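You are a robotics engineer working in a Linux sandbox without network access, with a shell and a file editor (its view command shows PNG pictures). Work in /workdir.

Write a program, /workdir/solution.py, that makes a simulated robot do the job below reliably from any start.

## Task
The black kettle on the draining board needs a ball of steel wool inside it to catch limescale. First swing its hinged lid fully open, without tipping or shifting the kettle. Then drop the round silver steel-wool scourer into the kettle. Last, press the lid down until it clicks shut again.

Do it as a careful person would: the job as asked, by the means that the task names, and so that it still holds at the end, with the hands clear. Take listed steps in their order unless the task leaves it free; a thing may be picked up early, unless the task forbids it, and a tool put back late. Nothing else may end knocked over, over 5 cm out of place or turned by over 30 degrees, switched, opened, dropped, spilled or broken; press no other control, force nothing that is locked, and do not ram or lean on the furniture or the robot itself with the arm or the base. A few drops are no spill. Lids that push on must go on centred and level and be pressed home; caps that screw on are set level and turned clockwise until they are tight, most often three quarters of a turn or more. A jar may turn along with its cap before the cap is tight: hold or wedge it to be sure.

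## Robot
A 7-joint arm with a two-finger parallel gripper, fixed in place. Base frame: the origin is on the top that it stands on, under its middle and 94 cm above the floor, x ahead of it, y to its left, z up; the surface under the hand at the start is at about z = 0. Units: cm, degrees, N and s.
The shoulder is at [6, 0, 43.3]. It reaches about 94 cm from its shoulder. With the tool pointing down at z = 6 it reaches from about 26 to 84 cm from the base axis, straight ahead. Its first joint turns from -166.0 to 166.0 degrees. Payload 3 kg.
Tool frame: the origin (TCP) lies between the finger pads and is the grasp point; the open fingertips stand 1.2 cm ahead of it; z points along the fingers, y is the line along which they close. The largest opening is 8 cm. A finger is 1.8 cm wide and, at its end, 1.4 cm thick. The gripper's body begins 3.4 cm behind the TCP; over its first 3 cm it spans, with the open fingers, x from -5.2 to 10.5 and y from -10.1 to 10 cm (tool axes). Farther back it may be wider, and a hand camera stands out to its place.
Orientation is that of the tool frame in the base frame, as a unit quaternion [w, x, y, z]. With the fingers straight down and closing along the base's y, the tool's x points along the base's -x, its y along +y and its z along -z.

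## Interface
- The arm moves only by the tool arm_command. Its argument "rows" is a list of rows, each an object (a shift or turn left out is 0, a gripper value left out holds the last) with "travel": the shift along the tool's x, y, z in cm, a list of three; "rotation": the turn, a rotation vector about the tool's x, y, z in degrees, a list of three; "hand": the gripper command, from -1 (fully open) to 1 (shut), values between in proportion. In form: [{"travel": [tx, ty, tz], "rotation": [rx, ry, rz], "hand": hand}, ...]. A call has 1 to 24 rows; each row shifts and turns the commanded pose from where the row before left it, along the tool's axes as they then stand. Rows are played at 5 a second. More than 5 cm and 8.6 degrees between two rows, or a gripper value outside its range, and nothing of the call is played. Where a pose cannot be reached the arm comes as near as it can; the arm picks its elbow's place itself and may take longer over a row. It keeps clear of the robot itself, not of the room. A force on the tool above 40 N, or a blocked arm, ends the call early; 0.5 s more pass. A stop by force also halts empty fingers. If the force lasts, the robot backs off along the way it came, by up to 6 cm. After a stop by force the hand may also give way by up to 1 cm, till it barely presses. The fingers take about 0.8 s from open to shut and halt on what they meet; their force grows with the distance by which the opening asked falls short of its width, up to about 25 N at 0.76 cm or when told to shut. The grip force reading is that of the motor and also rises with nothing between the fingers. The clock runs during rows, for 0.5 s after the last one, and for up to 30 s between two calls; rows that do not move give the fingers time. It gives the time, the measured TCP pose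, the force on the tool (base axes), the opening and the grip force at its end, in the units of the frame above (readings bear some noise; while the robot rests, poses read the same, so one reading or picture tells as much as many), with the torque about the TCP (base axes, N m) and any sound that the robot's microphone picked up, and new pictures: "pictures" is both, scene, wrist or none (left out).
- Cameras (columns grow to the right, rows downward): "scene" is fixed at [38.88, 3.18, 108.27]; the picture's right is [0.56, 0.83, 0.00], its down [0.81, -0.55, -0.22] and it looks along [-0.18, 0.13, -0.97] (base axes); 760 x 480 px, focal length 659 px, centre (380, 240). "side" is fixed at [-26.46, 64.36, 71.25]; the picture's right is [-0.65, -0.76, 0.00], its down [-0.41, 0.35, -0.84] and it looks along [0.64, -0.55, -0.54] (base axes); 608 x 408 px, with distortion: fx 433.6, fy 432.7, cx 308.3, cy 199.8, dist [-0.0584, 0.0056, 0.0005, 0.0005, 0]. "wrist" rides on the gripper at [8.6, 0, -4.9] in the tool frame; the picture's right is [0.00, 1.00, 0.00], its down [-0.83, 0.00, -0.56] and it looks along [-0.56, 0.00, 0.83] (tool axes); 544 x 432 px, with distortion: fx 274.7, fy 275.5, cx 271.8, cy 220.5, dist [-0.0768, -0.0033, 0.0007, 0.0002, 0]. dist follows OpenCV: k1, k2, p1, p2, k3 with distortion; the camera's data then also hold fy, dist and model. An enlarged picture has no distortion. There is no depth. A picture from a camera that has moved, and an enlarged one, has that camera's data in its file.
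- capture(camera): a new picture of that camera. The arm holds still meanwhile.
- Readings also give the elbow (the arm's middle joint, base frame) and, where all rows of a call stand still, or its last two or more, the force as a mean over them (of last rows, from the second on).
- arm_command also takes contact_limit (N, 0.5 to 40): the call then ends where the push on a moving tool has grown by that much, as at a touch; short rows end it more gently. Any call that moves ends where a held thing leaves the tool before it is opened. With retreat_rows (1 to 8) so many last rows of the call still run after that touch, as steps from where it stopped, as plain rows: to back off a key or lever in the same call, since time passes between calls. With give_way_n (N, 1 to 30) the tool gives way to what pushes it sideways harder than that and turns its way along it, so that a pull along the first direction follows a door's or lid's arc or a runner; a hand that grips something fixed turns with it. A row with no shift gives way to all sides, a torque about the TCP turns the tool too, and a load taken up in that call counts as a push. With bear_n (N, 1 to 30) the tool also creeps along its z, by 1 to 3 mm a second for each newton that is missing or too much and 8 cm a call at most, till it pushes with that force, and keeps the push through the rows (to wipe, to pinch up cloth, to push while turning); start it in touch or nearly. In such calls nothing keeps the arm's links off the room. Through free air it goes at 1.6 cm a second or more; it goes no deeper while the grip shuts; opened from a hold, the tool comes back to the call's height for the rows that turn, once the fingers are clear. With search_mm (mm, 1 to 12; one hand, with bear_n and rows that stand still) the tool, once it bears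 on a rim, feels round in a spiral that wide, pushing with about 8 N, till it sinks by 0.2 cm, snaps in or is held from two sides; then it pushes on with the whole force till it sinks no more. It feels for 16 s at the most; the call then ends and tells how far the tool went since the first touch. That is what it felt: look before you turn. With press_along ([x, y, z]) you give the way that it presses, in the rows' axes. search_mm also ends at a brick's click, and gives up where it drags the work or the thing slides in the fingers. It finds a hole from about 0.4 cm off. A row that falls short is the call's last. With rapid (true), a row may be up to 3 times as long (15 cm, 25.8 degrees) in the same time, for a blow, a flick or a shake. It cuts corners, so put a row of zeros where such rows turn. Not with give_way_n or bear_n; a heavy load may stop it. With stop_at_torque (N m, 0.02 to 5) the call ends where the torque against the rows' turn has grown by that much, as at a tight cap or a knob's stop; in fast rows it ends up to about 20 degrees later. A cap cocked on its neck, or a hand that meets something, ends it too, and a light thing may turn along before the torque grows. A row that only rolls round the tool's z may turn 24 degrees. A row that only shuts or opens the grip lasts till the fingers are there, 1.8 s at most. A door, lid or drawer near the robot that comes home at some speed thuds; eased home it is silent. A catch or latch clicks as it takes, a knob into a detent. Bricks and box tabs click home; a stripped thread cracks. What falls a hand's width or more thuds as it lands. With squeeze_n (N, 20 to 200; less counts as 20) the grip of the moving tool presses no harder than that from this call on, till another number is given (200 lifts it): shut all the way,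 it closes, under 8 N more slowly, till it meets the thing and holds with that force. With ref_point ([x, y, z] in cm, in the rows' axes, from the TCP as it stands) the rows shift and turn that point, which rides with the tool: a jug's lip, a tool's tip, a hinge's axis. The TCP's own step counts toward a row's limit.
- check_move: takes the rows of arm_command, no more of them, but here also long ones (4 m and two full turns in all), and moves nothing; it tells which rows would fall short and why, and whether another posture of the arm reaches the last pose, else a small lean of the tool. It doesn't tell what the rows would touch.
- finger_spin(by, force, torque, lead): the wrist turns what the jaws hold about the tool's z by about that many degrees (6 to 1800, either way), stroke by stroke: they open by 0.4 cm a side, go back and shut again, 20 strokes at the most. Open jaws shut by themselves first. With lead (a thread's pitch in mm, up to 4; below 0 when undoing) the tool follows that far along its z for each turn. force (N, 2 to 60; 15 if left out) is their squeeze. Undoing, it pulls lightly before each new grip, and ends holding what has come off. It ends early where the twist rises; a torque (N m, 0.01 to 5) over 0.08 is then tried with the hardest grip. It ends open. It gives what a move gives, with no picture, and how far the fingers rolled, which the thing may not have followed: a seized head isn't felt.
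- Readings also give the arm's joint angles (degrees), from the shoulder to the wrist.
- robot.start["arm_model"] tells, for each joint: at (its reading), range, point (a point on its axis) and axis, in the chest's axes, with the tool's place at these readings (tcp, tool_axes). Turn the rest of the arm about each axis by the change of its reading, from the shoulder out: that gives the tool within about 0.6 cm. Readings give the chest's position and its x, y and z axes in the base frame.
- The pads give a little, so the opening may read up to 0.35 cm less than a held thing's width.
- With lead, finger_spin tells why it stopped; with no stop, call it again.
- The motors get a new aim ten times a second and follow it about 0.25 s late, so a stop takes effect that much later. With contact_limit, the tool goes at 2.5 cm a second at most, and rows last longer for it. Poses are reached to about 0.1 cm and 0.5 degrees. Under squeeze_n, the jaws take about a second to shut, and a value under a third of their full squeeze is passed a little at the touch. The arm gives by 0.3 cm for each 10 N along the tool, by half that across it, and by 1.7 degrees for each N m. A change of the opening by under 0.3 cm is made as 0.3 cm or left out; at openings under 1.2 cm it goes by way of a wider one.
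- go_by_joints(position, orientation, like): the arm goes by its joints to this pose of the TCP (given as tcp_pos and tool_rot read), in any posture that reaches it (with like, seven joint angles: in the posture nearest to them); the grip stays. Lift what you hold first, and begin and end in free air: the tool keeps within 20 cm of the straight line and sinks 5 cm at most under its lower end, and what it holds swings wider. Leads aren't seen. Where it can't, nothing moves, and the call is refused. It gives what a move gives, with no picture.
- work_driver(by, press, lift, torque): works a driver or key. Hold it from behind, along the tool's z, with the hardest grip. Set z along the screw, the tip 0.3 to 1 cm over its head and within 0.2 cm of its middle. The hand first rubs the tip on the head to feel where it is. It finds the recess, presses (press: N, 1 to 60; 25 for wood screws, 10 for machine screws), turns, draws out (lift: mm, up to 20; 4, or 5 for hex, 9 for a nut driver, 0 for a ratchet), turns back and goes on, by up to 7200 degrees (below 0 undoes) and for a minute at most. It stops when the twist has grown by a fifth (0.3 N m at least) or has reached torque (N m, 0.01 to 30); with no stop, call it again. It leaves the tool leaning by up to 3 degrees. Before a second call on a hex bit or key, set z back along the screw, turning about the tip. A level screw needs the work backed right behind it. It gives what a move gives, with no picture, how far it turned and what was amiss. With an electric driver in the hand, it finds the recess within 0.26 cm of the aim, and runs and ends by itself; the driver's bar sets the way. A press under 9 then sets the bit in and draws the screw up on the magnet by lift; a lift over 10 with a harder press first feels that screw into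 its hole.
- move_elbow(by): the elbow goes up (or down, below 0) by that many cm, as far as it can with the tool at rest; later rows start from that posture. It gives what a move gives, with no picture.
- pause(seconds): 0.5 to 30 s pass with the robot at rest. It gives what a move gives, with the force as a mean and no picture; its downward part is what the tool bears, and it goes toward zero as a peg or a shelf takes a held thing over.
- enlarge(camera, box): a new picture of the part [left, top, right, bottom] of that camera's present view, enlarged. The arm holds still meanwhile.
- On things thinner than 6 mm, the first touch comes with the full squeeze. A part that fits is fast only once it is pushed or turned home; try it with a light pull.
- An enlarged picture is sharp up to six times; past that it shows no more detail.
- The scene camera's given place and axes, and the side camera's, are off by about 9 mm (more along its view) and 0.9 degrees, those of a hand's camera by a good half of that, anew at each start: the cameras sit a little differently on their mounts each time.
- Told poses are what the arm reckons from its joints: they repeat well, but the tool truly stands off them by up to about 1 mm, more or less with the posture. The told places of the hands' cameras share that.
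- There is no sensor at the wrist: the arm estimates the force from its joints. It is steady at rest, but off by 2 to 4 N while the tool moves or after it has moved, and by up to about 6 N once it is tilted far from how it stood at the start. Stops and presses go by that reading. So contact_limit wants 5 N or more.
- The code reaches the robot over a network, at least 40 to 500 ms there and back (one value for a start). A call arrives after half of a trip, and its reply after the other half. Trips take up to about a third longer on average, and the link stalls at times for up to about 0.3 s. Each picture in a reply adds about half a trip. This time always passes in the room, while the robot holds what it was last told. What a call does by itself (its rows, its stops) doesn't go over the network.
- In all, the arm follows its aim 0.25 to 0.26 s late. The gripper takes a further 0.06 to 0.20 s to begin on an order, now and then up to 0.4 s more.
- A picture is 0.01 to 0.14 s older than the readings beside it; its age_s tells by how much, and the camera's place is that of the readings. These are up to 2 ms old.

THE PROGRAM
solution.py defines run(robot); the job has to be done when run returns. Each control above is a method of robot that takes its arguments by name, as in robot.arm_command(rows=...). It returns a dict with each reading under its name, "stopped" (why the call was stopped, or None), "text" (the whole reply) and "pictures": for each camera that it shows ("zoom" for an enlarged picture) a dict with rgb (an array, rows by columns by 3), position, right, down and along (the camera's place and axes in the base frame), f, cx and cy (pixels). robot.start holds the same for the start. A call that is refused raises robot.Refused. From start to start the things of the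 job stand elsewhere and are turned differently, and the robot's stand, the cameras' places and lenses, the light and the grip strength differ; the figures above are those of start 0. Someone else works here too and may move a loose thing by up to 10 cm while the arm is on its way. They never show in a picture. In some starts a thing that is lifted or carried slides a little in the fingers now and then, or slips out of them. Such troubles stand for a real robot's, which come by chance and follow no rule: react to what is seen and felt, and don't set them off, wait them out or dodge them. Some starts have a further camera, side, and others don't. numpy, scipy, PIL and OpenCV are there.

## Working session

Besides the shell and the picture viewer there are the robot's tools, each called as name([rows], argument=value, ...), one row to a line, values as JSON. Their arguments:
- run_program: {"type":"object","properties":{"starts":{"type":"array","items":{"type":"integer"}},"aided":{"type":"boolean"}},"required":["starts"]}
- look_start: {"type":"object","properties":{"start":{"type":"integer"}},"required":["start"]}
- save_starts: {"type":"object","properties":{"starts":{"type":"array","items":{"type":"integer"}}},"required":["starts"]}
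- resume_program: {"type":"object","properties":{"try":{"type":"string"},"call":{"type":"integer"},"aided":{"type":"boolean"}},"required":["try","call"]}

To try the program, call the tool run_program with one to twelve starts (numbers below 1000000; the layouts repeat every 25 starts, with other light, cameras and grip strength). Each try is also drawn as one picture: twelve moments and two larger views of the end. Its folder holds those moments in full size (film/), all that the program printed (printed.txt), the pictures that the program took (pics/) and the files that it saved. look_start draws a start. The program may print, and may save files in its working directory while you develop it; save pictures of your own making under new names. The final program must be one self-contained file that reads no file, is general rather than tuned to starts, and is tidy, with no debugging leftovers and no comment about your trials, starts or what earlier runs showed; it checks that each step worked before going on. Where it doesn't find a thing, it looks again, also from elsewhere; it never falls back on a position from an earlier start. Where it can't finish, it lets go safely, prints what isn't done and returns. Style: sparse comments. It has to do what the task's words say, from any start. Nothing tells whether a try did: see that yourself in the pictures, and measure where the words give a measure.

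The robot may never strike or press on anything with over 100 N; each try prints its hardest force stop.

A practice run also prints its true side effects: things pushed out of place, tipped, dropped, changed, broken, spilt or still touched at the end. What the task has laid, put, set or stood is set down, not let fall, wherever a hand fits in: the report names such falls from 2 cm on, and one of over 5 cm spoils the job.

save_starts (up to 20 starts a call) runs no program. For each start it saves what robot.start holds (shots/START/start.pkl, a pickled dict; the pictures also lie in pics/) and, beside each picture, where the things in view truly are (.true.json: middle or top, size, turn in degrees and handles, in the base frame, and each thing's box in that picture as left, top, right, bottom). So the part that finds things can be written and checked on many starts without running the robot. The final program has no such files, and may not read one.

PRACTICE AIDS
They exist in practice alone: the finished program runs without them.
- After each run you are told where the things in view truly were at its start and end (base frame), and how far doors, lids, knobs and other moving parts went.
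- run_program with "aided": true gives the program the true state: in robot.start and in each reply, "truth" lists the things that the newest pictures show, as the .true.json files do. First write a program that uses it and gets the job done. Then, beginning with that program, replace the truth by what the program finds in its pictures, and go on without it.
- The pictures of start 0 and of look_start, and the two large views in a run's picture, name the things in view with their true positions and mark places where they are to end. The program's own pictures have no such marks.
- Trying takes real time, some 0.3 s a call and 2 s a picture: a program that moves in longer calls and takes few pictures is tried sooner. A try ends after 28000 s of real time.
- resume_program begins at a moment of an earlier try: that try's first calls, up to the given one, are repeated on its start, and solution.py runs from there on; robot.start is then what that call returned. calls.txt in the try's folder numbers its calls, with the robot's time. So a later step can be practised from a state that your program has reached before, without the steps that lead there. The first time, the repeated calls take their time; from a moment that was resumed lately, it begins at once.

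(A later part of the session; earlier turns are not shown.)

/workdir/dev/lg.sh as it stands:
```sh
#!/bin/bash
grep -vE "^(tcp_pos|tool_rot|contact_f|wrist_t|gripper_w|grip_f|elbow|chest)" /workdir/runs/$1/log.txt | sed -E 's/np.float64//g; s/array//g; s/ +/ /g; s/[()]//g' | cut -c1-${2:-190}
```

run_program(starts=[115,123,134,149,138,144,147,131,145,142,135,130], aided=true)

```text
start 115: the program ran to its end; ended at 180 s after 96 calls; force stops 0; side effects: none; picture: runs/019_start115/film.png
truly, at the start (base frame, cm): kettle lid middle [0.6, -31.4, 19.9], turned to -0.0 degrees (shut 0.0, open 82.0); steel scourer middle [34.8, -14.6, 1.8], turned 12.0 degrees; kettle middle [1.2, -34.1, 9.8], turned -77.0 degrees; kitchen light switch middle [37.2, -24.3, 34.1], turned to 5.0 degrees (shut -5.0, open 5.0); washing-up liquid bottle flip lid middle [28.2, 4.8, 20.6], turned to 176.0 degrees (shut 0.0, open 185.0)
truly, at the end (base frame, cm): kettle lid middle [0.6, -31.3, 19.9], turned to -0.0 degrees (shut 0.0, open 82.0); steel scourer middle [-2.3, -29.4, 5.9], turned -171.0 degrees; kettle middle [1.2, -34.0, 9.8], turned -77.0 degrees; kettle switch middle [-7.7, -38.5, 2.2], turned to 0.0 degrees (shut 0.0, open 14.0); kitchen light switch middle [37.2, -24.3, 34.1], turned to 5.0 degrees (shut -5.0, open 5.0)
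truly, parts that move: kettle lid turns from 0 (shut) to 82 (open) degrees: -0 at the start, -0 to 82 on the way, -0 at the end; kitchen light switch turns from -5 (shut) to 5 (open) degrees: 5 at the start, 5 to 5 on the way, 5 at the end; washing-up liquid bottle flip lid turns from 0 (shut) to 185 (open) degrees: 176 at the start, 176 to 176 on the way, 176 at the end; kettle switch turns from 0 (shut) to 14 (open) degrees: -0 at the start, -0 to -0 on the way, 0 at the end; tap spout turns from -75 (shut) to 75 (open) degrees: -27.8 at the start, -27.8 to -27.8 on the way, -27.8 at the end

start 123: the program ran to its end; ended at 138 s after 87 calls; force stops 0; side effects: none; picture: runs/019_start123/film.png
truly, at the start (base frame, cm): kettle lid middle [18.0, 43.7, 19.9], turned to -0.0 degrees (shut 0.0, open 82.0); steel scourer middle [0.8, 62.2, 1.8], turned 73.0 degrees; kettle middle [20.4, 42.2, 9.8], turned -30.0 degrees; washing-up liquid bottle flip lid middle [17.3, 64.7, 20.6], turned to 176.0 degrees (shut 0.0, open 185.0); washing-up liquid bottle cap middle [17.0, 67.6, 20.3], turned 6.0 degrees; kitchen light switch middle [38.5, 44.1, 34.1], turned to 5.0 degrees (shut -5.0, open 5.0)
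truly, at the end (base frame, cm): kettle lid middle [18.0, 43.7, 19.9], turned to -0.0 degrees (shut 0.0, open 82.0); steel scourer middle [17.4, 43.8, 6.0], turned 11.0 degrees; kettle middle [20.4, 42.3, 9.8], turned -29.0 degrees; kitchen light switch middle [38.5, 44.1, 34.1], turned to 5.0 degrees (shut -5.0, open 5.0); washing-up liquid bottle flip lid middle [17.3, 64.7, 20.6], turned to 176.0 degrees (shut 0.0, open 185.0); washing-up liquid bottle cap middle [17.0, 67.6, 20.3], turned 6.0 degrees; kettle switch middle [17.8, 32.7, 2.2], turned to 0.0 degrees (shut 0.0, open 14.0); washing-up liquid bottle middle [17.0, 67.6, 10.2], turned 6.0 degrees
truly, parts that move: kettle lid turns from 0 (shut) to 82 (open) degrees: -0 at the start, -0 to 82 on the way, -0 at the end; washing-up liquid bottle flip lid turns from 0 (shut) to 185 (open) degrees: 176 at the start, 176 to 176 on the way, 176 at the end; kitchen light switch turns from -5 (shut) to 5 (open) degrees: 5 at the start, 5 to 5 on the way, 5 at the end; kettle switch turns from 0 (shut) to 14 (open) degrees: -0 at the start, -0 to -0 on the way, 0 at the end; tap lever turns from 0 (shut) to 26 (open) degrees: -0 at the start, -0 to -0 on the way, -0 at the end; tap temperature swivel turns from -45 (shut) to 45 (open) degrees: 0 at the start, 0 to 0 on the way, 0 at the end; tap spout turns from -75 (shut) to 75 (open) degrees: -27.8 at the start, -27.8 to -27.8 on the way, -27.8 at the end

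start 134: the program ran to its end; ended at 211 s after 133 calls; force stops 0; side effects: none; picture: runs/019_start134/film.png
truly, at the start (base frame, cm): kettle lid middle [3.0, -31.3, 19.9], turned to -0.0 degrees (shut 0.0, open 82.0); steel scourer middle [27.8, -29.1, 1.8], turned 1.0 degrees; kettle middle [1.6, -33.7, 9.8], turned -118.0 degrees; kitchen light switch middle [30.1, -31.4, 34.1], turned to 5.0 degrees (shut -5.0, open 5.0); kettle switch middle [-8.0, -31.3, 2.2], turned to -0.0 degrees (shut 0.0, open 14.0)
truly, at the end (base frame, cm): kettle lid middle [3.1, -31.2, 19.9], turned to -0.0 degrees (shut 0.0, open 82.0); steel scourer middle [4.4, -31.3, 6.0], turned 105.0 degrees; kettle middle [1.8, -33.6, 9.8], turned -118.0 degrees; kitchen light switch middle [30.1, -31.4, 34.1], turned to 5.0 degrees (shut -5.0, open 5.0); kettle switch middle [-7.9, -31.2, 2.2], turned to 0.0 degrees (shut 0.0, open 14.0)
truly, parts that move: kettle lid turns from 0 (shut) to 82 (open) degrees: -0 at the start, -0 to 82 on the way, -0 at the end; kitchen light switch turns from -5 (shut) to 5 (open) degrees: 5 at the start, 5 to 5 on the way, 5 at the end; kettle switch turns from 0 (shut) to 14 (open) degrees: -0 at the start, -0 to -0 on the way, 0 at the end; washing-up liquid bottle flip lid turns from 0 (shut) to 185 (open) degrees: 176 at the start, 176 to 176 on the way, 176 at the end; tap spout turns from -75 (shut) to 75 (open) degrees: -27.8 at the start, -27.8 to -27.8 on the way, -27.8 at the end; tap temperature swivel turns from -45 (shut) to 45 (open) degrees: 0 at the start, 0 to 0 on the way, 0 at the end; tap lever turns from 0 (shut) to 26 (open) degrees: -0 at the start, -0 to -0 on the way, -0 at the end

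start 149: the program ran to its end; ended at 193 s after 113 calls; force stops 0; side effects: none; picture: runs/019_start149/film.png
truly, at the start (base frame, cm): kettle lid middle [0.7, -26.8, 19.9], turned to -0.0 degrees (shut 0.0, open 82.0); steel scourer middle [33.2, 20.5, 1.8], turned -163.0 degrees; kettle middle [-1.2, -28.8, 9.8], turned -133.0 degrees
truly, at the end (base frame, cm): kettle lid middle [0.8, -26.6, 19.9], turned to -0.0 degrees (shut 0.0, open 82.0); steel scourer middle [-1.4, -25.1, 5.9], turned -125.0 degrees; kettle middle [-1.1, -28.7, 9.8], turned -133.0 degrees; kettle switch middle [-9.9, -23.9, 2.2], turned to 0.0 degrees (shut 0.0, open 14.0); kitchen light switch middle [37.2, -24.3, 34.1], turned to 5.0 degrees (shut -5.0, open 5.0); washing-up liquid bottle flip lid middle [30.3, 6.8, 20.6], turned to 176.0 degrees (shut 0.0, open 185.0)
truly, parts that move: kettle lid turns from 0 (shut) to 82 (open) degrees: -0 at the start, -0 to 82 on the way, -0 at the end; kitchen light switch turns from -5 (shut) to 5 (open) degrees: 5 at the start, 5 to 5 on the way, 5 at the end; kettle switch turns from 0 (shut) to 14 (open) degrees: -0 at the start, -0 to -0 on the way, 0 at the end; washing-up liquid bottle flip lid turns from 0 (shut) to 185 (open) degrees: 176 at the start, 176 to 176 on the way, 176 at the end; tap lever turns from 0 (shut) to 26 (open) degrees: -0 at the start, -0 to -0 on the way, -0 at the end; tap temperature swivel turns from -45 (shut) to 45 (open) degrees: 0 at the start, 0 to 0 on the way, 0 at the end; tap spout turns from -75 (shut) to 75 (open) degrees: -27.8 at the start, -27.8 to -27.8 on the way, -27.8 at the end

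start 138: the program ran to its end; ended at 223 s after 112 calls; force stops 0; side effects: none; picture: runs/019_start138/film.png
truly, at the start (base frame, cm): kettle lid middle [34.9, 21.5, 19.9], turned to -0.0 degrees (shut 0.0, open 82.0); steel scourer middle [2.6, 29.5, 1.8], turned -25.0 degrees; kettle middle [32.8, 19.6, 9.8], turned -136.0 degrees; kitchen light switch middle [43.5, 39.1, 34.1], turned to 5.0 degrees (shut -5.0, open 5.0); washing-up liquid bottle flip lid middle [16.6, 53.9, 20.6], turned to 176.0 degrees (shut 0.0, open 185.0); washing-up liquid bottle cap middle [16.3, 56.8, 20.3], turned 6.0 degrees; kettle switch middle [24.4, 24.9, 2.2], turned to -0.0 degrees (shut 0.0, open 14.0)
truly, at the end (base frame, cm): kettle lid middle [35.1, 21.7, 19.9], turned to -0.0 degrees (shut 0.0, open 82.0); steel scourer middle [32.7, 21.1, 5.9], turned -99.0 degrees; kettle middle [33.1, 19.8, 9.8], turned -136.0 degrees; kitchen light switch middle [43.5, 39.1, 34.1], turned to 5.0 degrees (shut -5.0, open 5.0); kettle switch middle [24.6, 25.0, 2.2], turned to 0.0 degrees (shut 0.0, open 14.0); washing-up liquid bottle flip lid middle [16.6, 53.9, 20.6], turned to 176.0 degrees (shut 0.0, open 185.0); washing-up liquid bottle cap middle [16.3, 56.8, 20.3], turned 6.0 degrees
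truly, parts that move: kettle lid turns from 0 (shut) to 82 (open) degrees: -0 at the start, -0 to 82 on the way, -0 at the end; kitchen light switch turns from -5 (shut) to 5 (open) degrees: 5 at the start, 5 to 5 on the way, 5 at the end; washing-up liquid bottle flip lid turns from 0 (shut) to 185 (open) degrees: 176 at the start, 176 to 176 on the way, 176 at the end; kettle switch turns from 0 (shut) to 14 (open) degrees: -0 at the start, -0 to -0 on the way, 0 at the end

start 144: the program ran to its end; ended at 241 s after 114 calls; force stops 0; side effects: none; picture: runs/019_start144/film.png
truly, at the start (base frame, cm): kettle lid middle [29.0, 17.8, 19.9], turned to -0.0 degrees (shut 0.0, open 82.0); steel scourer middle [8.2, 34.9, 1.8], turned 2.0 degrees; kettle middle [30.0, 15.2, 9.8], turned -67.0 degrees; kitchen light switch middle [43.5, 39.1, 34.1], turned to 5.0 degrees (shut -5.0, open 5.0); washing-up liquid bottle flip lid middle [16.6, 64.2, 20.6], turned to 176.0 degrees (shut 0.0, open 185.0); washing-up liquid bottle cap middle [16.3, 67.1, 20.3], turned 6.0 degrees
truly, at the end (base frame, cm): kettle lid middle [28.9, 17.7, 19.9], turned to -0.0 degrees (shut 0.0, open 82.0); steel scourer middle [28.6, 18.3, 6.0], turned -152.0 degrees; kettle middle [30.0, 15.2, 9.8], turned -67.0 degrees; kitchen light switch middle [43.5, 39.1, 34.1], turned to 5.0 degrees (shut -5.0, open 5.0); kettle switch middle [22.1, 9.1, 2.2], turned to 0.0 degrees (shut 0.0, open 14.0)
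truly, parts that move: kettle lid turns from 0 (shut) to 82 (open) degrees: -0 at the start, -0 to 82 on the way, -0 at the end; kitchen light switch turns from -5 (shut) to 5 (open) degrees: 5 at the start, 5 to 5 on the way, 5 at the end; washing-up liquid bottle flip lid turns from 0 (shut) to 185 (open) degrees: 176 at the start, 176 to 176 on the way, 176 at the end; kettle switch turns from 0 (shut) to 14 (open) degrees: -0 at the start, -0 to -0 on the way, 0 at the end

start 147: the program ran to its end; ended at 146 s after 89 calls; force stops 0; side effects: none; picture: runs/019_start147/film.png
truly, at the start (base frame, cm): kettle lid middle [7.6, -33.9, 19.9], turned to -0.0 degrees (shut 0.0, open 82.0); steel scourer middle [53.6, 4.4, 1.8], turned 144.0 degrees; kettle middle [7.7, -31.1, 9.8], turned 90.0 degrees; kitchen light switch middle [29.1, -43.5, 34.1], turned to 5.0 degrees (shut -5.0, open 5.0)
truly, at the end (base frame, cm): kettle lid middle [7.6, -34.0, 19.9], turned to -0.0 degrees (shut 0.0, open 82.0); steel scourer middle [8.1, -35.2, 6.0], turned -79.0 degrees; kettle middle [7.6, -31.2, 9.8], turned 90.0 degrees; kitchen light switch middle [29.1, -43.5, 34.1], turned to 5.0 degrees (shut -5.0, open 5.0); kettle switch middle [17.2, -28.7, 2.2], turned to 0.0 degrees (shut 0.0, open 14.0)
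truly, parts that move: kettle lid turns from 0 (shut) to 82 (open) degrees: -0 at the start, -0 to 82 on the way, -0 at the end; kitchen light switch turns from -5 (shut) to 5 (open) degrees: 5 at the start, 5 to 5 on the way, 5 at the end; kettle switch turns from 0 (shut) to 14 (open) degrees: -0 at the start, -0 to -0 on the way, 0 at the end; washing-up liquid bottle flip lid turns from 0 (shut) to 185 (open) degrees: 176 at the start, 176 to 176 on the way, 176 at the end; tap lever turns from 0 (shut) to 26 (open) degrees: -0 at the start, -0 to -0 on the way, -0 at the end; tap temperature swivel turns from -45 (shut) to 45 (open) degrees: 0 at the start, 0 to 0 on the way, 0 at the end; tap spout turns from -75 (shut) to 75 (open) degrees: -27.8 at the start, -27.8 to -27.8 on the way, -27.8 at the end

start 131: the program ran to its end; ended at 161 s after 93 calls; force stops 0; side effects: none; picture: runs/019_start131/film.png
truly, at the start (base frame, cm): kettle lid middle [38.7, -1.8, 19.9], turned to -0.0 degrees (shut 0.0, open 82.0); steel scourer middle [22.3, 27.3, 1.8], turned -26.0 degrees; kettle middle [41.0, -3.4, 9.8], turned -34.0 degrees; kitchen light switch middle [31.4, 30.1, 34.1], turned to 5.0 degrees (shut -5.0, open 5.0)
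truly, at the end (base frame, cm): kettle lid middle [38.6, -1.5, 19.9], turned to -0.0 degrees (shut 0.0, open 82.0); steel scourer middle [36.7, -4.1, 5.9], turned 81.0 degrees; kettle middle [40.9, -3.1, 9.8], turned -33.0 degrees; kitchen light switch middle [31.4, 30.1, 34.1], turned to 5.0 degrees (shut -5.0, open 5.0); kettle switch middle [37.5, -12.5, 2.2], turned to 0.0 degrees (shut 0.0, open 14.0)
truly, parts that move: kettle lid turns from 0 (shut) to 82 (open) degrees: -0 at the start, -0 to 82 on the way, -0 at the end; kitchen light switch turns from -5 (shut) to 5 (open) degrees: 5 at the start, 5 to 5 on the way, 5 at the end; kettle switch turns from 0 (shut) to 14 (open) degrees: -0 at the start, -0 to -0 on the way, 0 at the end; washing-up liquid bottle flip lid turns from 0 (shut) to 185 (open) degrees: 176 at the start, 176 to 176 on the way, 176 at the end; tap lever turns from 0 (shut) to 26 (open) degrees: -0 at the start, -0 to -0 on the way, -0 at the end

start 145: the program ran to its end; ended at 178 s after 84 calls; force stops 0; side effects: none; picture: runs/019_start145/film.png
truly, at the start (base frame, cm): kettle lid middle [12.5, 39.7, 19.9], turned to -0.0 degrees (shut 0.0, open 82.0); steel scourer middle [27.5, 52.5, 1.8], turned -99.0 degrees; kettle middle [12.4, 36.9, 9.8], turned -90.0 degrees; kitchen light switch middle [38.5, 44.1, 34.1], turned to 5.0 degrees (shut -5.0, open 5.0); washing-up liquid bottle flip lid middle [21.9, 64.7, 20.6], turned to 176.0 degrees (shut 0.0, open 185.0); washing-up liquid bottle cap middle [21.6, 67.6, 20.3], turned 6.0 degrees
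truly, at the end (base frame, cm): kettle lid middle [12.3, 39.9, 19.9], turned to -0.0 degrees (shut 0.0, open 82.0); steel scourer middle [12.6, 40.3, 5.9], turned -168.0 degrees; kettle middle [12.3, 37.1, 9.8], turned -89.0 degrees; kitchen light switch middle [38.5, 44.1, 34.1], turned to 5.0 degrees (shut -5.0, open 5.0); washing-up liquid bottle flip lid middle [21.9, 64.7, 20.6], turned to 176.0 degrees (shut 0.0, open 185.0); washing-up liquid bottle cap middle [21.6, 67.6, 20.3], turned 6.0 degrees; kettle switch middle [2.7, 34.6, 2.2], turned to 0.0 degrees (shut 0.0, open 14.0); washing-up liquid bottle middle [21.6, 67.6, 10.2], turned 6.0 degrees
truly, parts that move: kettle lid turns from 0 (shut) to 82 (open) degrees: -0 at the start, -0 to 82 on the way, -0 at the end; kitchen light switch turns from -5 (shut) to 5 (open) degrees: 5 at the start, 5 to 5 on the way, 5 at the end; washing-up liquid bottle flip lid turns from 0 (shut) to 185 (open) degrees: 176 at the start, 176 to 176 on the way, 176 at the end; kettle switch turns from 0 (shut) to 14 (open) degrees: -0 at the start, -0 to -0 on the way, 0 at the end; tap lever turns from 0 (shut) to 26 (open) degrees: -0 at the start, -0 to -0 on the way, -0 at the end; tap temperature swivel turns from -45 (shut) to 45 (open) degrees: 0 at the start, 0 to 0 on the way, 0 at the end; tap spout turns from -75 (shut) to 75 (open) degrees: -27.8 at the start, -27.8 to -27.8 on the way, -27.8 at the end

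start 142: the program ran to its end; ended at 159 s after 88 calls; force stops 0; side effects: none; picture: runs/019_start142/film.png
truly, at the start (base frame, cm): kettle lid middle [23.7, 33.3, 19.9], turned to -0.0 degrees (shut 0.0, open 82.0); steel scourer middle [11.4, 61.8, 1.8], turned 2.0 degrees; kettle middle [26.5, 33.9, 9.8], turned 13.0 degrees; kitchen light switch middle [38.5, 44.1, 34.1], turned to 5.0 degrees (shut -5.0, open 5.0)
truly, at the end (base frame, cm): kettle lid middle [23.7, 33.4, 19.9], turned to -0.0 degrees (shut 0.0, open 82.0); steel scourer middle [23.1, 33.1, 5.9], turned -132.0 degrees; kettle middle [26.4, 34.1, 9.8], turned 16.0 degrees; kitchen light switch middle [38.5, 44.1, 34.1], turned to 5.0 degrees (shut -5.0, open 5.0); washing-up liquid bottle flip lid middle [1.1, 64.7, 20.6], turned to 176.0 degrees (shut 0.0, open 185.0); washing-up liquid bottle cap middle [0.8, 67.6, 20.3], turned 6.0 degrees
truly, parts that move: kettle lid turns from 0 (shut) to 82 (open) degrees: -0 at the start, -0 to 82 on the way, -0 at the end; kitchen light switch turns from -5 (shut) to 5 (open) degrees: 5 at the start, 5 to 5 on the way, 5 at the end; kettle switch turns from 0 (shut) to 14 (open) degrees: -0 at the start, -0 to -0 on the way, 0 at the end; washing-up liquid bottle flip lid turns from 0 (shut) to 185 (open) degrees: 176 at the start, 176 to 176 on the way, 176 at the end; tap lever turns from 0 (shut) to 26 (open) degrees: -0 at the start, -0 to -0 on the way, -0 at the end; tap temperature swivel turns from -45 (shut) to 45 (open) degrees: 0 at the start, 0 to 0 on the way, 0 at the end; tap spout turns from -75 (shut) to 75 (open) degrees: -27.8 at the start, -27.8 to -27.8 on the way, -27.8 at the end

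start 135: the program ran to its end; ended at 187 s after 124 calls; force stops 0; side effects: none; picture: runs/019_start135/film.png
truly, at the start (base frame, cm): kettle lid middle [14.4, -32.3, 19.9], turned to -0.0 degrees (shut 0.0, open 82.0); steel scourer middle [38.3, 1.3, 1.8], turned 178.0 degrees; kettle middle [11.6, -32.4, 9.8], turned -177.0 degrees; kitchen light switch middle [37.2, -24.3, 34.1], turned to 5.0 degrees (shut -5.0, open 5.0); washing-up liquid bottle flip lid middle [37.2, 13.7, 20.6], turned to 176.0 degrees (shut 0.0, open 185.0); washing-up liquid bottle cap middle [39.0, 15.9, 20.3], turned -39.0 degrees
truly, at the end (base frame, cm): kettle lid middle [14.4, -32.3, 19.9], turned to -0.0 degrees (shut 0.0, open 82.0); steel scourer middle [13.3, -34.8, 5.9], turned 117.0 degrees; kettle middle [11.6, -32.4, 9.8], turned -177.0 degrees; kitchen light switch middle [37.2, -24.3, 34.1], turned to 5.0 degrees (shut -5.0, open 5.0); kettle switch middle [8.6, -22.9, 2.2], turned to 0.0 degrees (shut 0.0, open 14.0)
truly, parts that move: kettle lid turns from 0 (shut) to 82 (open) degrees: -0 at the start, -0 to 82 on the way, -0 at the end; kitchen light switch turns from -5 (shut) to 5 (open) degrees: 5 at the start, 5 to 5 on the way, 5 at the end; washing-up liquid bottle flip lid turns from 0 (shut) to 185 (open) degrees: 176 at the start, 176 to 176 on the way, 176 at the end; kettle switch turns from 0 (shut) to 14 (open) degrees: -0 at the start, -0 to -0 on the way, 0 at the end; tap temperature swivel turns from -45 (shut) to 45 (open) degrees: 0 at the start, 0 to 0 on the way, 0 at the end; tap lever turns from 0 (shut) to 26 (open) degrees: -0 at the start, -0 to -0 on the way, -0 at the end; tap spout turns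 from -75 (shut) to 75 (open) degrees: -27.8 at the start, -27.8 to -27.8 on the way, -27.8 at the end

start 130: the program ran to its end; ended at 165 s after 98 calls; force stops 0; side effects: none; picture: runs/019_start130/film.png
truly, at the start (base frame, cm): kettle lid middle [40.4, -2.9, 19.9], turned to -0.0 degrees (shut 0.0, open 82.0); steel scourer middle [15.7, 28.3, 1.8], turned -131.0 degrees; kettle middle [37.6, -3.4, 9.8], turned -170.0 degrees; kitchen light switch middle [58.4, -3.1, 34.1], turned to 5.0 degrees (shut -5.0, open 5.0); washing-up liquid bottle flip lid middle [49.2, 25.7, 20.6], turned to 176.0 degrees (shut 0.0, open 185.0); washing-up liquid bottle cap middle [51.0, 27.9, 20.3], turned -39.0 degrees; kettle switch middle [33.6, 5.7, 2.2], turned to -0.0 degrees (shut 0.0, open 14.0)
truly, at the end (base frame, cm): kettle lid middle [40.6, -2.9, 19.9], turned to -0.0 degrees (shut 0.0, open 82.0); steel scourer middle [40.4, -4.9, 6.0], turned 37.0 degrees; kettle middle [37.8, -3.4, 9.8], turned -169.0 degrees; kitchen light switch middle [58.4, -3.1, 34.1], turned to 5.0 degrees (shut -5.0, open 5.0); washing-up liquid bottle flip lid middle [49.2, 25.7, 20.6], turned to 176.0 degrees (shut 0.0, open 185.0); kettle switch middle [33.6, 5.6, 2.2], turned to 0.0 degrees (shut 0.0, open 14.0); washing-up liquid bottle cap middle [51.0, 27.9, 20.3], turned -39.0 degrees; washing-up liquid bottle middle [51.0, 27.9, 10.2], turned -39.0 degrees
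truly, parts that move: kettle lid turns from 0 (shut) to 82 (open) degrees: -0 at the start, -0 to 82 on the way, -0 at the end; kitchen light switch turns from -5 (shut) to 5 (open) degrees: 5 at the start, 5 to 5 on the way, 5 at the end; washing-up liquid bottle flip lid turns from 0 (shut) to 185 (open) degrees: 176 at the start, 176 to 176 on the way, 176 at the end; kettle switch turns from 0 (shut) to 14 (open) degrees: -0 at the start, -0 to -0 on the way, 0 at the end; tap spout turns from -75 (shut) to 75 (open) degrees: -27.8 at the start, -27.8 to -27.8 on the way, -27.8 at the end; tap lever turns from 0 (shut) to 26 (open) degrees: -0 at the start, -0 to -0 on the way, -0 at the end; tap temperature swivel turns from -45 (shut) to 45 (open) degrees: 0 at the start, 0 to 0 on the way, 0 at the end
```

```bash
cd /workdir; cat > dev/sm.sh <<'EOF'
#!/bin/bash
# anomalies of all tries of a run
for d in /workdir/runs/$1_*; do r=$(basename $d); echo "--- $r $(cat $d/printed.txt | head -3)"; /workdir/dev/lg.sh $r 170 | awk '/HOP|FAIL|REFUS|NO ROUTE|left the tool|stopped/ {print; next} /^plan plan_pick/ {p++} /^plan/ && !/1.5, 1.2$/ {t=t" "$2":"$(NF-2)"/"$NF} /^kettle fit/ {k++} /^search scourer/ {s++} /^cpu/ {print "fits",k,"searches",s,"picks",p,"tight:",t,$0}'; done
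EOF
chmod +x dev/sm.sh; dev/sm.sh 019
```

```text
--- 019_start115 
 HOP OFF 1.7 [-119.3, -42.6, 1.9, 168.6, 39.6, 60.8, -74.5] [-124. -43. 6. 168. 42. 63. -77.]
fits 1 searches 1 picks 1 tight:  cpu 21 clock 179.4 pictures 21
--- 019_start123 
fits 1 searches 1 picks 1 tight:  cpu 19 clock 137.5 pictures 21
--- 019_start130 
 HOP OFF 2.8 [-69.7, -59.3, 71.8, 160.2, 67.7, 64.4, -61.5] [-71. -64. 73. 160. 71. 69. -63.]
 HOP OFF 1.7 [-55.5, -43.0, 39.1, 149.4, 24.9, 80.5, -26.6] [-59. -45. 42. 149. 27. 81. -29.]
 STOP/HEARD stopped in row 12: the force on the tool changed by as much as was asked; the commanded pose now lies on the row's line, as far along as the tool got None [16
 SLIDE FAILED [-0.03650807 -0.03927401 -0.05978827] [ 66. 37. 4. 151. 12. 10. -165.] []
 HOP OFF 1.7 [-51.3, -43.6, 53.3, 159.9, 38.2, 54.1, -12.2] [-54. -46. 56. 160. 41. 56. -14.]
fits 1 searches 2 picks 1 tight:  cpu 27 clock 165.2 pictures 23
--- 019_start131 
fits 1 searches 1 picks 1 tight:  cpu 22 clock 161.0 pictures 21
--- 019_start134 
 STOP/HEARD stopped in row 6: the held thing left the tool; the commanded pose is now the measured one None [24.69, -28.37, 7.6] [0.0, 0.0, 0.5] 0.62
 SLIDE FAILED [ 0.00993385 0.04416258 -0.15053457] [ 62. -47. -136. 162. 18. -23. -67.] []
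 HOP OFF 1.6 [-94.4, -41.2, 1.7, 164.8, -1.6, 59.8, -154.2] [ -98. -42. 6. 165. 2. 60. -157.]
fits 1 searches 2 picks 2 tight:  cpu 33 clock 210.9 pictures 30
--- 019_start135 
fits 1 searches 2 picks 2 tight:  cpu 28 clock 186.9 pictures 30
--- 019_start138 
 HOP OFF 1.5 [96.4, 25.7, 0.4, 156.2, 3.3, 12.7, -176.2] [ 102. 26. -3. 156. 11. 13. -182.]
fits 1 searches 2 picks 2 tight:  plan_swing:0.9/0.9 plan_swing:1.1/0.6 cpu 64 clock 222.7 pictures 30
--- 019_start142 
fits 1 searches 1 picks 1 tight:  plan_pick:-1.000e-01/3.200e+00 cpu 21 clock 159.0 pictures 21
--- 019_start144 
fits 1 searches 2 picks 2 tight:  plan_swing:0.9/0.9 plan_pick:-1.000e-01/1.200e+00 plan_pick:1.000e-01/-2.700e+00 plan_swing:1.1/0.6 cpu 61 clock 240.6 pictures 30
--- 019_start145 
fits 1 searches 1 picks 1 tight:  cpu 20 clock 178.2 pictures 21
--- 019_start147 
 HOP OFF 2.8 [-127.8, -55.7, 43.1, 165.9, 35.2, 71.8, -26.1] [-132. -59. 47. 165. 39. 75. -30.]
fits 1 searches 1 picks 1 tight:  plan_pick:-1.000e-01/-1.700e+00 cpu 23 clock 146.0 pictures 21
--- 019_start149 
 HOP OFF 1.7 [-89.1, -49.1, 6.2, 165.2, 4.5, 78.0, -76.8] [-93. -49. 10. 165. 7. 78. -79.]
 HOP OFF 3.4 [-133.8, -44.8, 38.4, 167.8, 27.8, 65.4, -192.5] [-140. -48. 45. 167. 33. 68. -197.]
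fits 1 searches 2 picks 1 tight:  cpu 27 clock 192.7 pictures 33
```

```bash
cd /workdir; ls; ls dev src; wc -l src/*; cat dev/mk.py
```

```text
dev
pics
runs
shots
solution.py
src
start0
tab.py
dev:
base.py
cam.py
devkit.py
e1.py
e10.py
e2.py
e3.py
e4.py
e5.py
e6.py
e7.py
e8.py
e9.py
gather.py
lg.sh
lib.py
mk.py
mont.py
ov.py
room.py
sm.sh
sub.py
t_b.py
t_box.py
t_cal.py
t_carry.py
t_coarse.py
t_diag.py
t_diag2.py
t_far.py
t_fine.py
t_fit.py
t_ik.py
t_k1.py
t_k2.py
t_k3.py
t_lidcal.py
t_open.py
t_pick.py
t_plan.py
t_plate.py
t_route.py
t_s.py
t_s9.py
t_s9b.py
t_sc.py
t_self.py
t_shape.py
t_wall.py
x1.py
x2.py

src:
a_geom.py
b_arm.py
c_view.py
d_wall.py
e_kettle.py
f_find.py
h_plan.py
i_robot.py
j_moves.py
k_sight.py
l_job.py
   74 src/a_geom.py
   69 src/b_arm.py
   95 src/c_view.py
   54 src/d_wall.py
  181 src/e_kettle.py
   91 src/f_find.py
  245 src/h_plan.py
  124 src/i_robot.py
   96 src/j_moves.py
  219 src/k_sight.py
  228 src/l_job.py
 1476 total
import sys,glob,re
src=''.join(open(f).read().rstrip('\n')+'\n\n' for f in sorted(glob.glob('/workdir/src/[a-x]_*.py'))).rstrip()+'\n'
if sys.argv[1:]==['final']:
    src=''.join(l for l in src.splitlines(True) if '# DEV' not in l)
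else:
    src=''.join(l.replace('print(','DEV.log(') if '# DEV' in l else l for l in src.splitlines(True))
    src+=open('/workdir/dev/devkit.py').read()+''.join(open(f).read() for f in sys.argv[1:])
compile(src,'solution.py','exec')
open('/workdir/solution.py','w').write(src)
```

```bash
cd /workdir; cat src/l_job.py
```

```text
# ---------------------------------------------------------------- the job

class Job:
    TRIES = 5

    def __init__(self, robot):
        self.room = Room()
        self.arm = Arm(robot, self.room)
        self.planner = self.arm.planner
        self.sight = Sight(self.arm, self.room)
        self.setbacks = Counter()
        self.picked_from = None

    def begin(self, plan, *details):
        """Plans a move and travels to where it begins. Returns its parameters and postures, or None twice.

        After a setback with a kind of move, the next best plan gets its turn.
        """
        for margins in Room.MARGINS:
            self.room.fittings, self.room.margin = margins
            plans = deque(plan(self.planner, self.arm.joints, *details)[:5])
            plans.rotate(-self.setbacks[plan])
            for values, postures in plans:
                print("plan", plan.__name__, values.round(1), postures[0].round(), DEV.gap(self.planner, values), margins)  # DEV
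                if self.arm.travel(postures[0]):
                    return values, postures
                if self.arm.load and not self.holds_scourer():
                    return None, None
        return None, None

    def holds_knob(self):
        return abs(self.arm.opening - KNOB_WIDTH) < 0.5

    def holds_scourer(self):
        return 2.0 < self.arm.opening < 7.0

    def lid_stands_open(self):
        return self.room.kettle.lid > OPEN - 3

    def find_kettle_again(self):
        self.sight.look_afresh()
        self.sight.find_kettle()

    def swing_lid(self, goal):
        """Carries the lid by its knob to an angle and lets go. False if that didn't work out."""
        arm, angles = self.arm, np.linspace(self.room.kettle.lid, goal, 21)
        arm.set_fingers(KNOB_OPENING)
        grip, _ = self.begin(plan_swing, angles[0], goal)
        if grip is None:
            raise Failure("the hand has no room to swing the lid")
        for share in (0.55, 1.0):
            in_place = self.sight.kettle_in_place()
            above, on_knob, *arc, away = swing_path(self.room.kettle, angles, *grip)
            stop = above[0] + share * (on_knob[0] - above[0]), on_knob[1]
            if not (in_place and arm.slide([stop], step=0.5, contact_limit=8)):
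                self.setbacks[plan_swing] += in_place
                arm.slide([above], step=1.0)
                return False
        arm.set_fingers(0)
        print("knob", arm.opening, arm.force, arm.joints.round())  # DEV
        carried = self.holds_knob() and arm.slide(arc, step=0.6, swing=3) and self.holds_knob()
        print("  arc", arm.opening, arm.force, (arm.pose[0] - arc[-1][0]).round(2), arm.joints.round())  # DEV
        arm.set_fingers(KNOB_OPENING)
        if carried:
            arm.slide([away], step=1.0)
            self.room.kettle = self.room.kettle.with_lid(goal)
        else:
            self.setbacks[plan_swing] += 1
            arm.slide([backed(arm.pose, KNOB_APPROACH, np.mean(grip[-2:]))], step=1.0)
            arm.rise()
        return carried

    def open_lid(self):
        for _ in range(self.TRIES):
            if self.swing_lid(OPEN) and self.sight.look_inside() is not None:
                return
            self.find_kettle_again()
            if self.lid_stands_open():
                return
        raise Failure("the lid did not stay fully open")

    def pick_scourer(self):
        """Finds the scourer and lifts it. False if it wasn't where it had been seen or didn't come along."""
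        arm = self.arm
        arm.set_fingers(8)
        scourer = self.sight.find_scourer()
        way, postures = self.begin(plan_pick, scourer)
        if way is None:
            raise Failure("the hand has no room to reach the scourer")
        for stage in range(1, len(postures) - 1):
            reached = arm.descend(pick_path(scourer, *way)[stage], postures[stage])
            seen = self.sight.spot_scourer([self.sight.look()], scourer, 2.5) if reached else None
            if seen is None or np.linalg.norm(seen - scourer) > 1.2:
                self.setbacks[plan_pick] += not reached
                arm.climb()
                return False
            scourer = seen
        *_, near, grasp = pick_path(scourer, *way)
        arm.slide([near], step=0.5)
        arm.slide([grasp], step=0.5, contact_limit=8)
        if arm.is_at(*grasp):
            arm.set_fingers(0)
            print("grasp", arm.opening, arm.pose[0], arm.joints.round(), postures[-1].round())  # DEV
        if self.holds_scourer():
            arm.load, self.picked_from = SCOURER_LOAD, scourer
        else:
            self.setbacks[plan_pick] += 1
            arm.set_fingers(8)
        arm.slide([near], step=1.0)
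        arm.climb()
        return self.carries_scourer()

    def carries_scourer(self):
        if not self.holds_scourer():
            self.arm.load = 0.0
        return self.arm.load > 0

    def put_scourer_back(self):
        arm = self.arm
        way, postures = self.begin(plan_pick, self.picked_from)
        if way is not None:
            *down, grasp = pick_path(self.picked_from, *way)
            if all(arm.descend(pose, posture) for pose, posture in zip(down[1:], postures[1:])):
                arm.slide([grasp], step=0.5, contact_limit=8)
                arm.set_fingers(8)
                arm.slide([down[-1]], step=1.0)
            arm.climb()

    def release_over_mouth(self):
        """Carries the scourer to the open kettle and lets go. It is put back where that can't be done."""
        arm = self.arm
        for _ in range(self.TRIES):
            way, _ = self.begin(plan_drop)
            if way is not None and self.sight.kettle_in_place():
                top, *_, release = drop_path(self.room.kettle, *way)
                if arm.slide([release], step=0.6, contact_limit=8):
                    arm.set_fingers(8)
                else:
                    self.setbacks[plan_drop] += 1
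                arm.slide([top], step=1.5)
            if not self.carries_scourer():
                return
            self.find_kettle_again()
            if not self.lid_stands_open():
                break
        if self.carries_scourer():
            self.put_scourer_back()

    def scourer_inside(self):
        for _ in range(self.TRIES):
            inside = self.sight.look_inside()
            if inside is not None:
                return inside
            self.find_kettle_again()
            if not self.lid_stands_open():
                self.open_lid()
        return False

    def drop_scourer(self):
        for _ in range(2 * self.TRIES):
            if self.pick_scourer():
                self.release_over_mouth()
                if self.carries_scourer():
                    break
                if self.scourer_inside():
                    return
            self.sight.look_afresh()
        raise Failure("the scourer did not get into the kettle")

    def press_lid(self):
        """Presses on the knob, a little harder at each step, until the catch clicks."""
        arm = self.arm
        arm.set_fingers(0)
        way, _ = self.begin(plan_press)
        if way is None:
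            raise Failure("the hand has no room to press the lid")
        if not self.sight.kettle_in_place():
            return False
        above, (touch, axes) = press_path(self.room.kettle, *way)
        if arm.slide([(touch + 0.9 * UP, axes)], step=0.5, contact_limit=8):
            at_rest = arm.force[2]
            for _ in range(30):
                if "click" in arm.sounds or arm.force[2] - at_rest > 30 or arm.pose[0][2] < touch[2] - 0.6:
                    break
                arm.nudge(-0.1 * UP)
                print("  press", (arm.pose[0] - touch).round(2), arm.force)  # DEV
        arm.slide([above], step=0.6)
        self.setbacks[plan_press] += 1
        return "click" in arm.sounds

    def close_lid(self):
        for _ in range(self.TRIES):
            if self.room.kettle.lid > AJAR:
                self.arm.sounds = ""
            if (self.room.kettle.lid <= AJAR or self.swing_lid(RESTING)) and self.press_lid():
                return
            self.find_kettle_again()
        raise Failure("the lid did not click shut")

    def give_up(self):
        """Sets down or lets go of whatever is held, and lifts the hand clear."""
        arm = self.arm
        with contextlib.suppress(Failure, arm.robot.Refused):
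            if self.carries_scourer():
                self.put_scourer_back()
            if not self.carries_scourer():
                arm.set_fingers(max(arm.opening, KNOB_OPENING))
            arm.climb()


def run(robot):
    DEV.begin(robot)  # DEV
    job = Job(robot)
    steps = {"opening the lid": job.open_lid, "dropping the scourer in": job.drop_scourer,
             "pressing the lid shut": job.close_lid}
    try:
        job.sight.first_look()
        job.sight.find_kettle()
        for name in list(steps):
            print("==", name, job.arm.reading["clock"])  # DEV
            steps[name]()
            del steps[name]
    except (Failure, robot.Refused) as trouble:
        print(f"Not done: {', '.join(steps)} ({trouble}).")
        job.give_up()
    finally:  # DEV
        DEV.end(job)  # DEV
```

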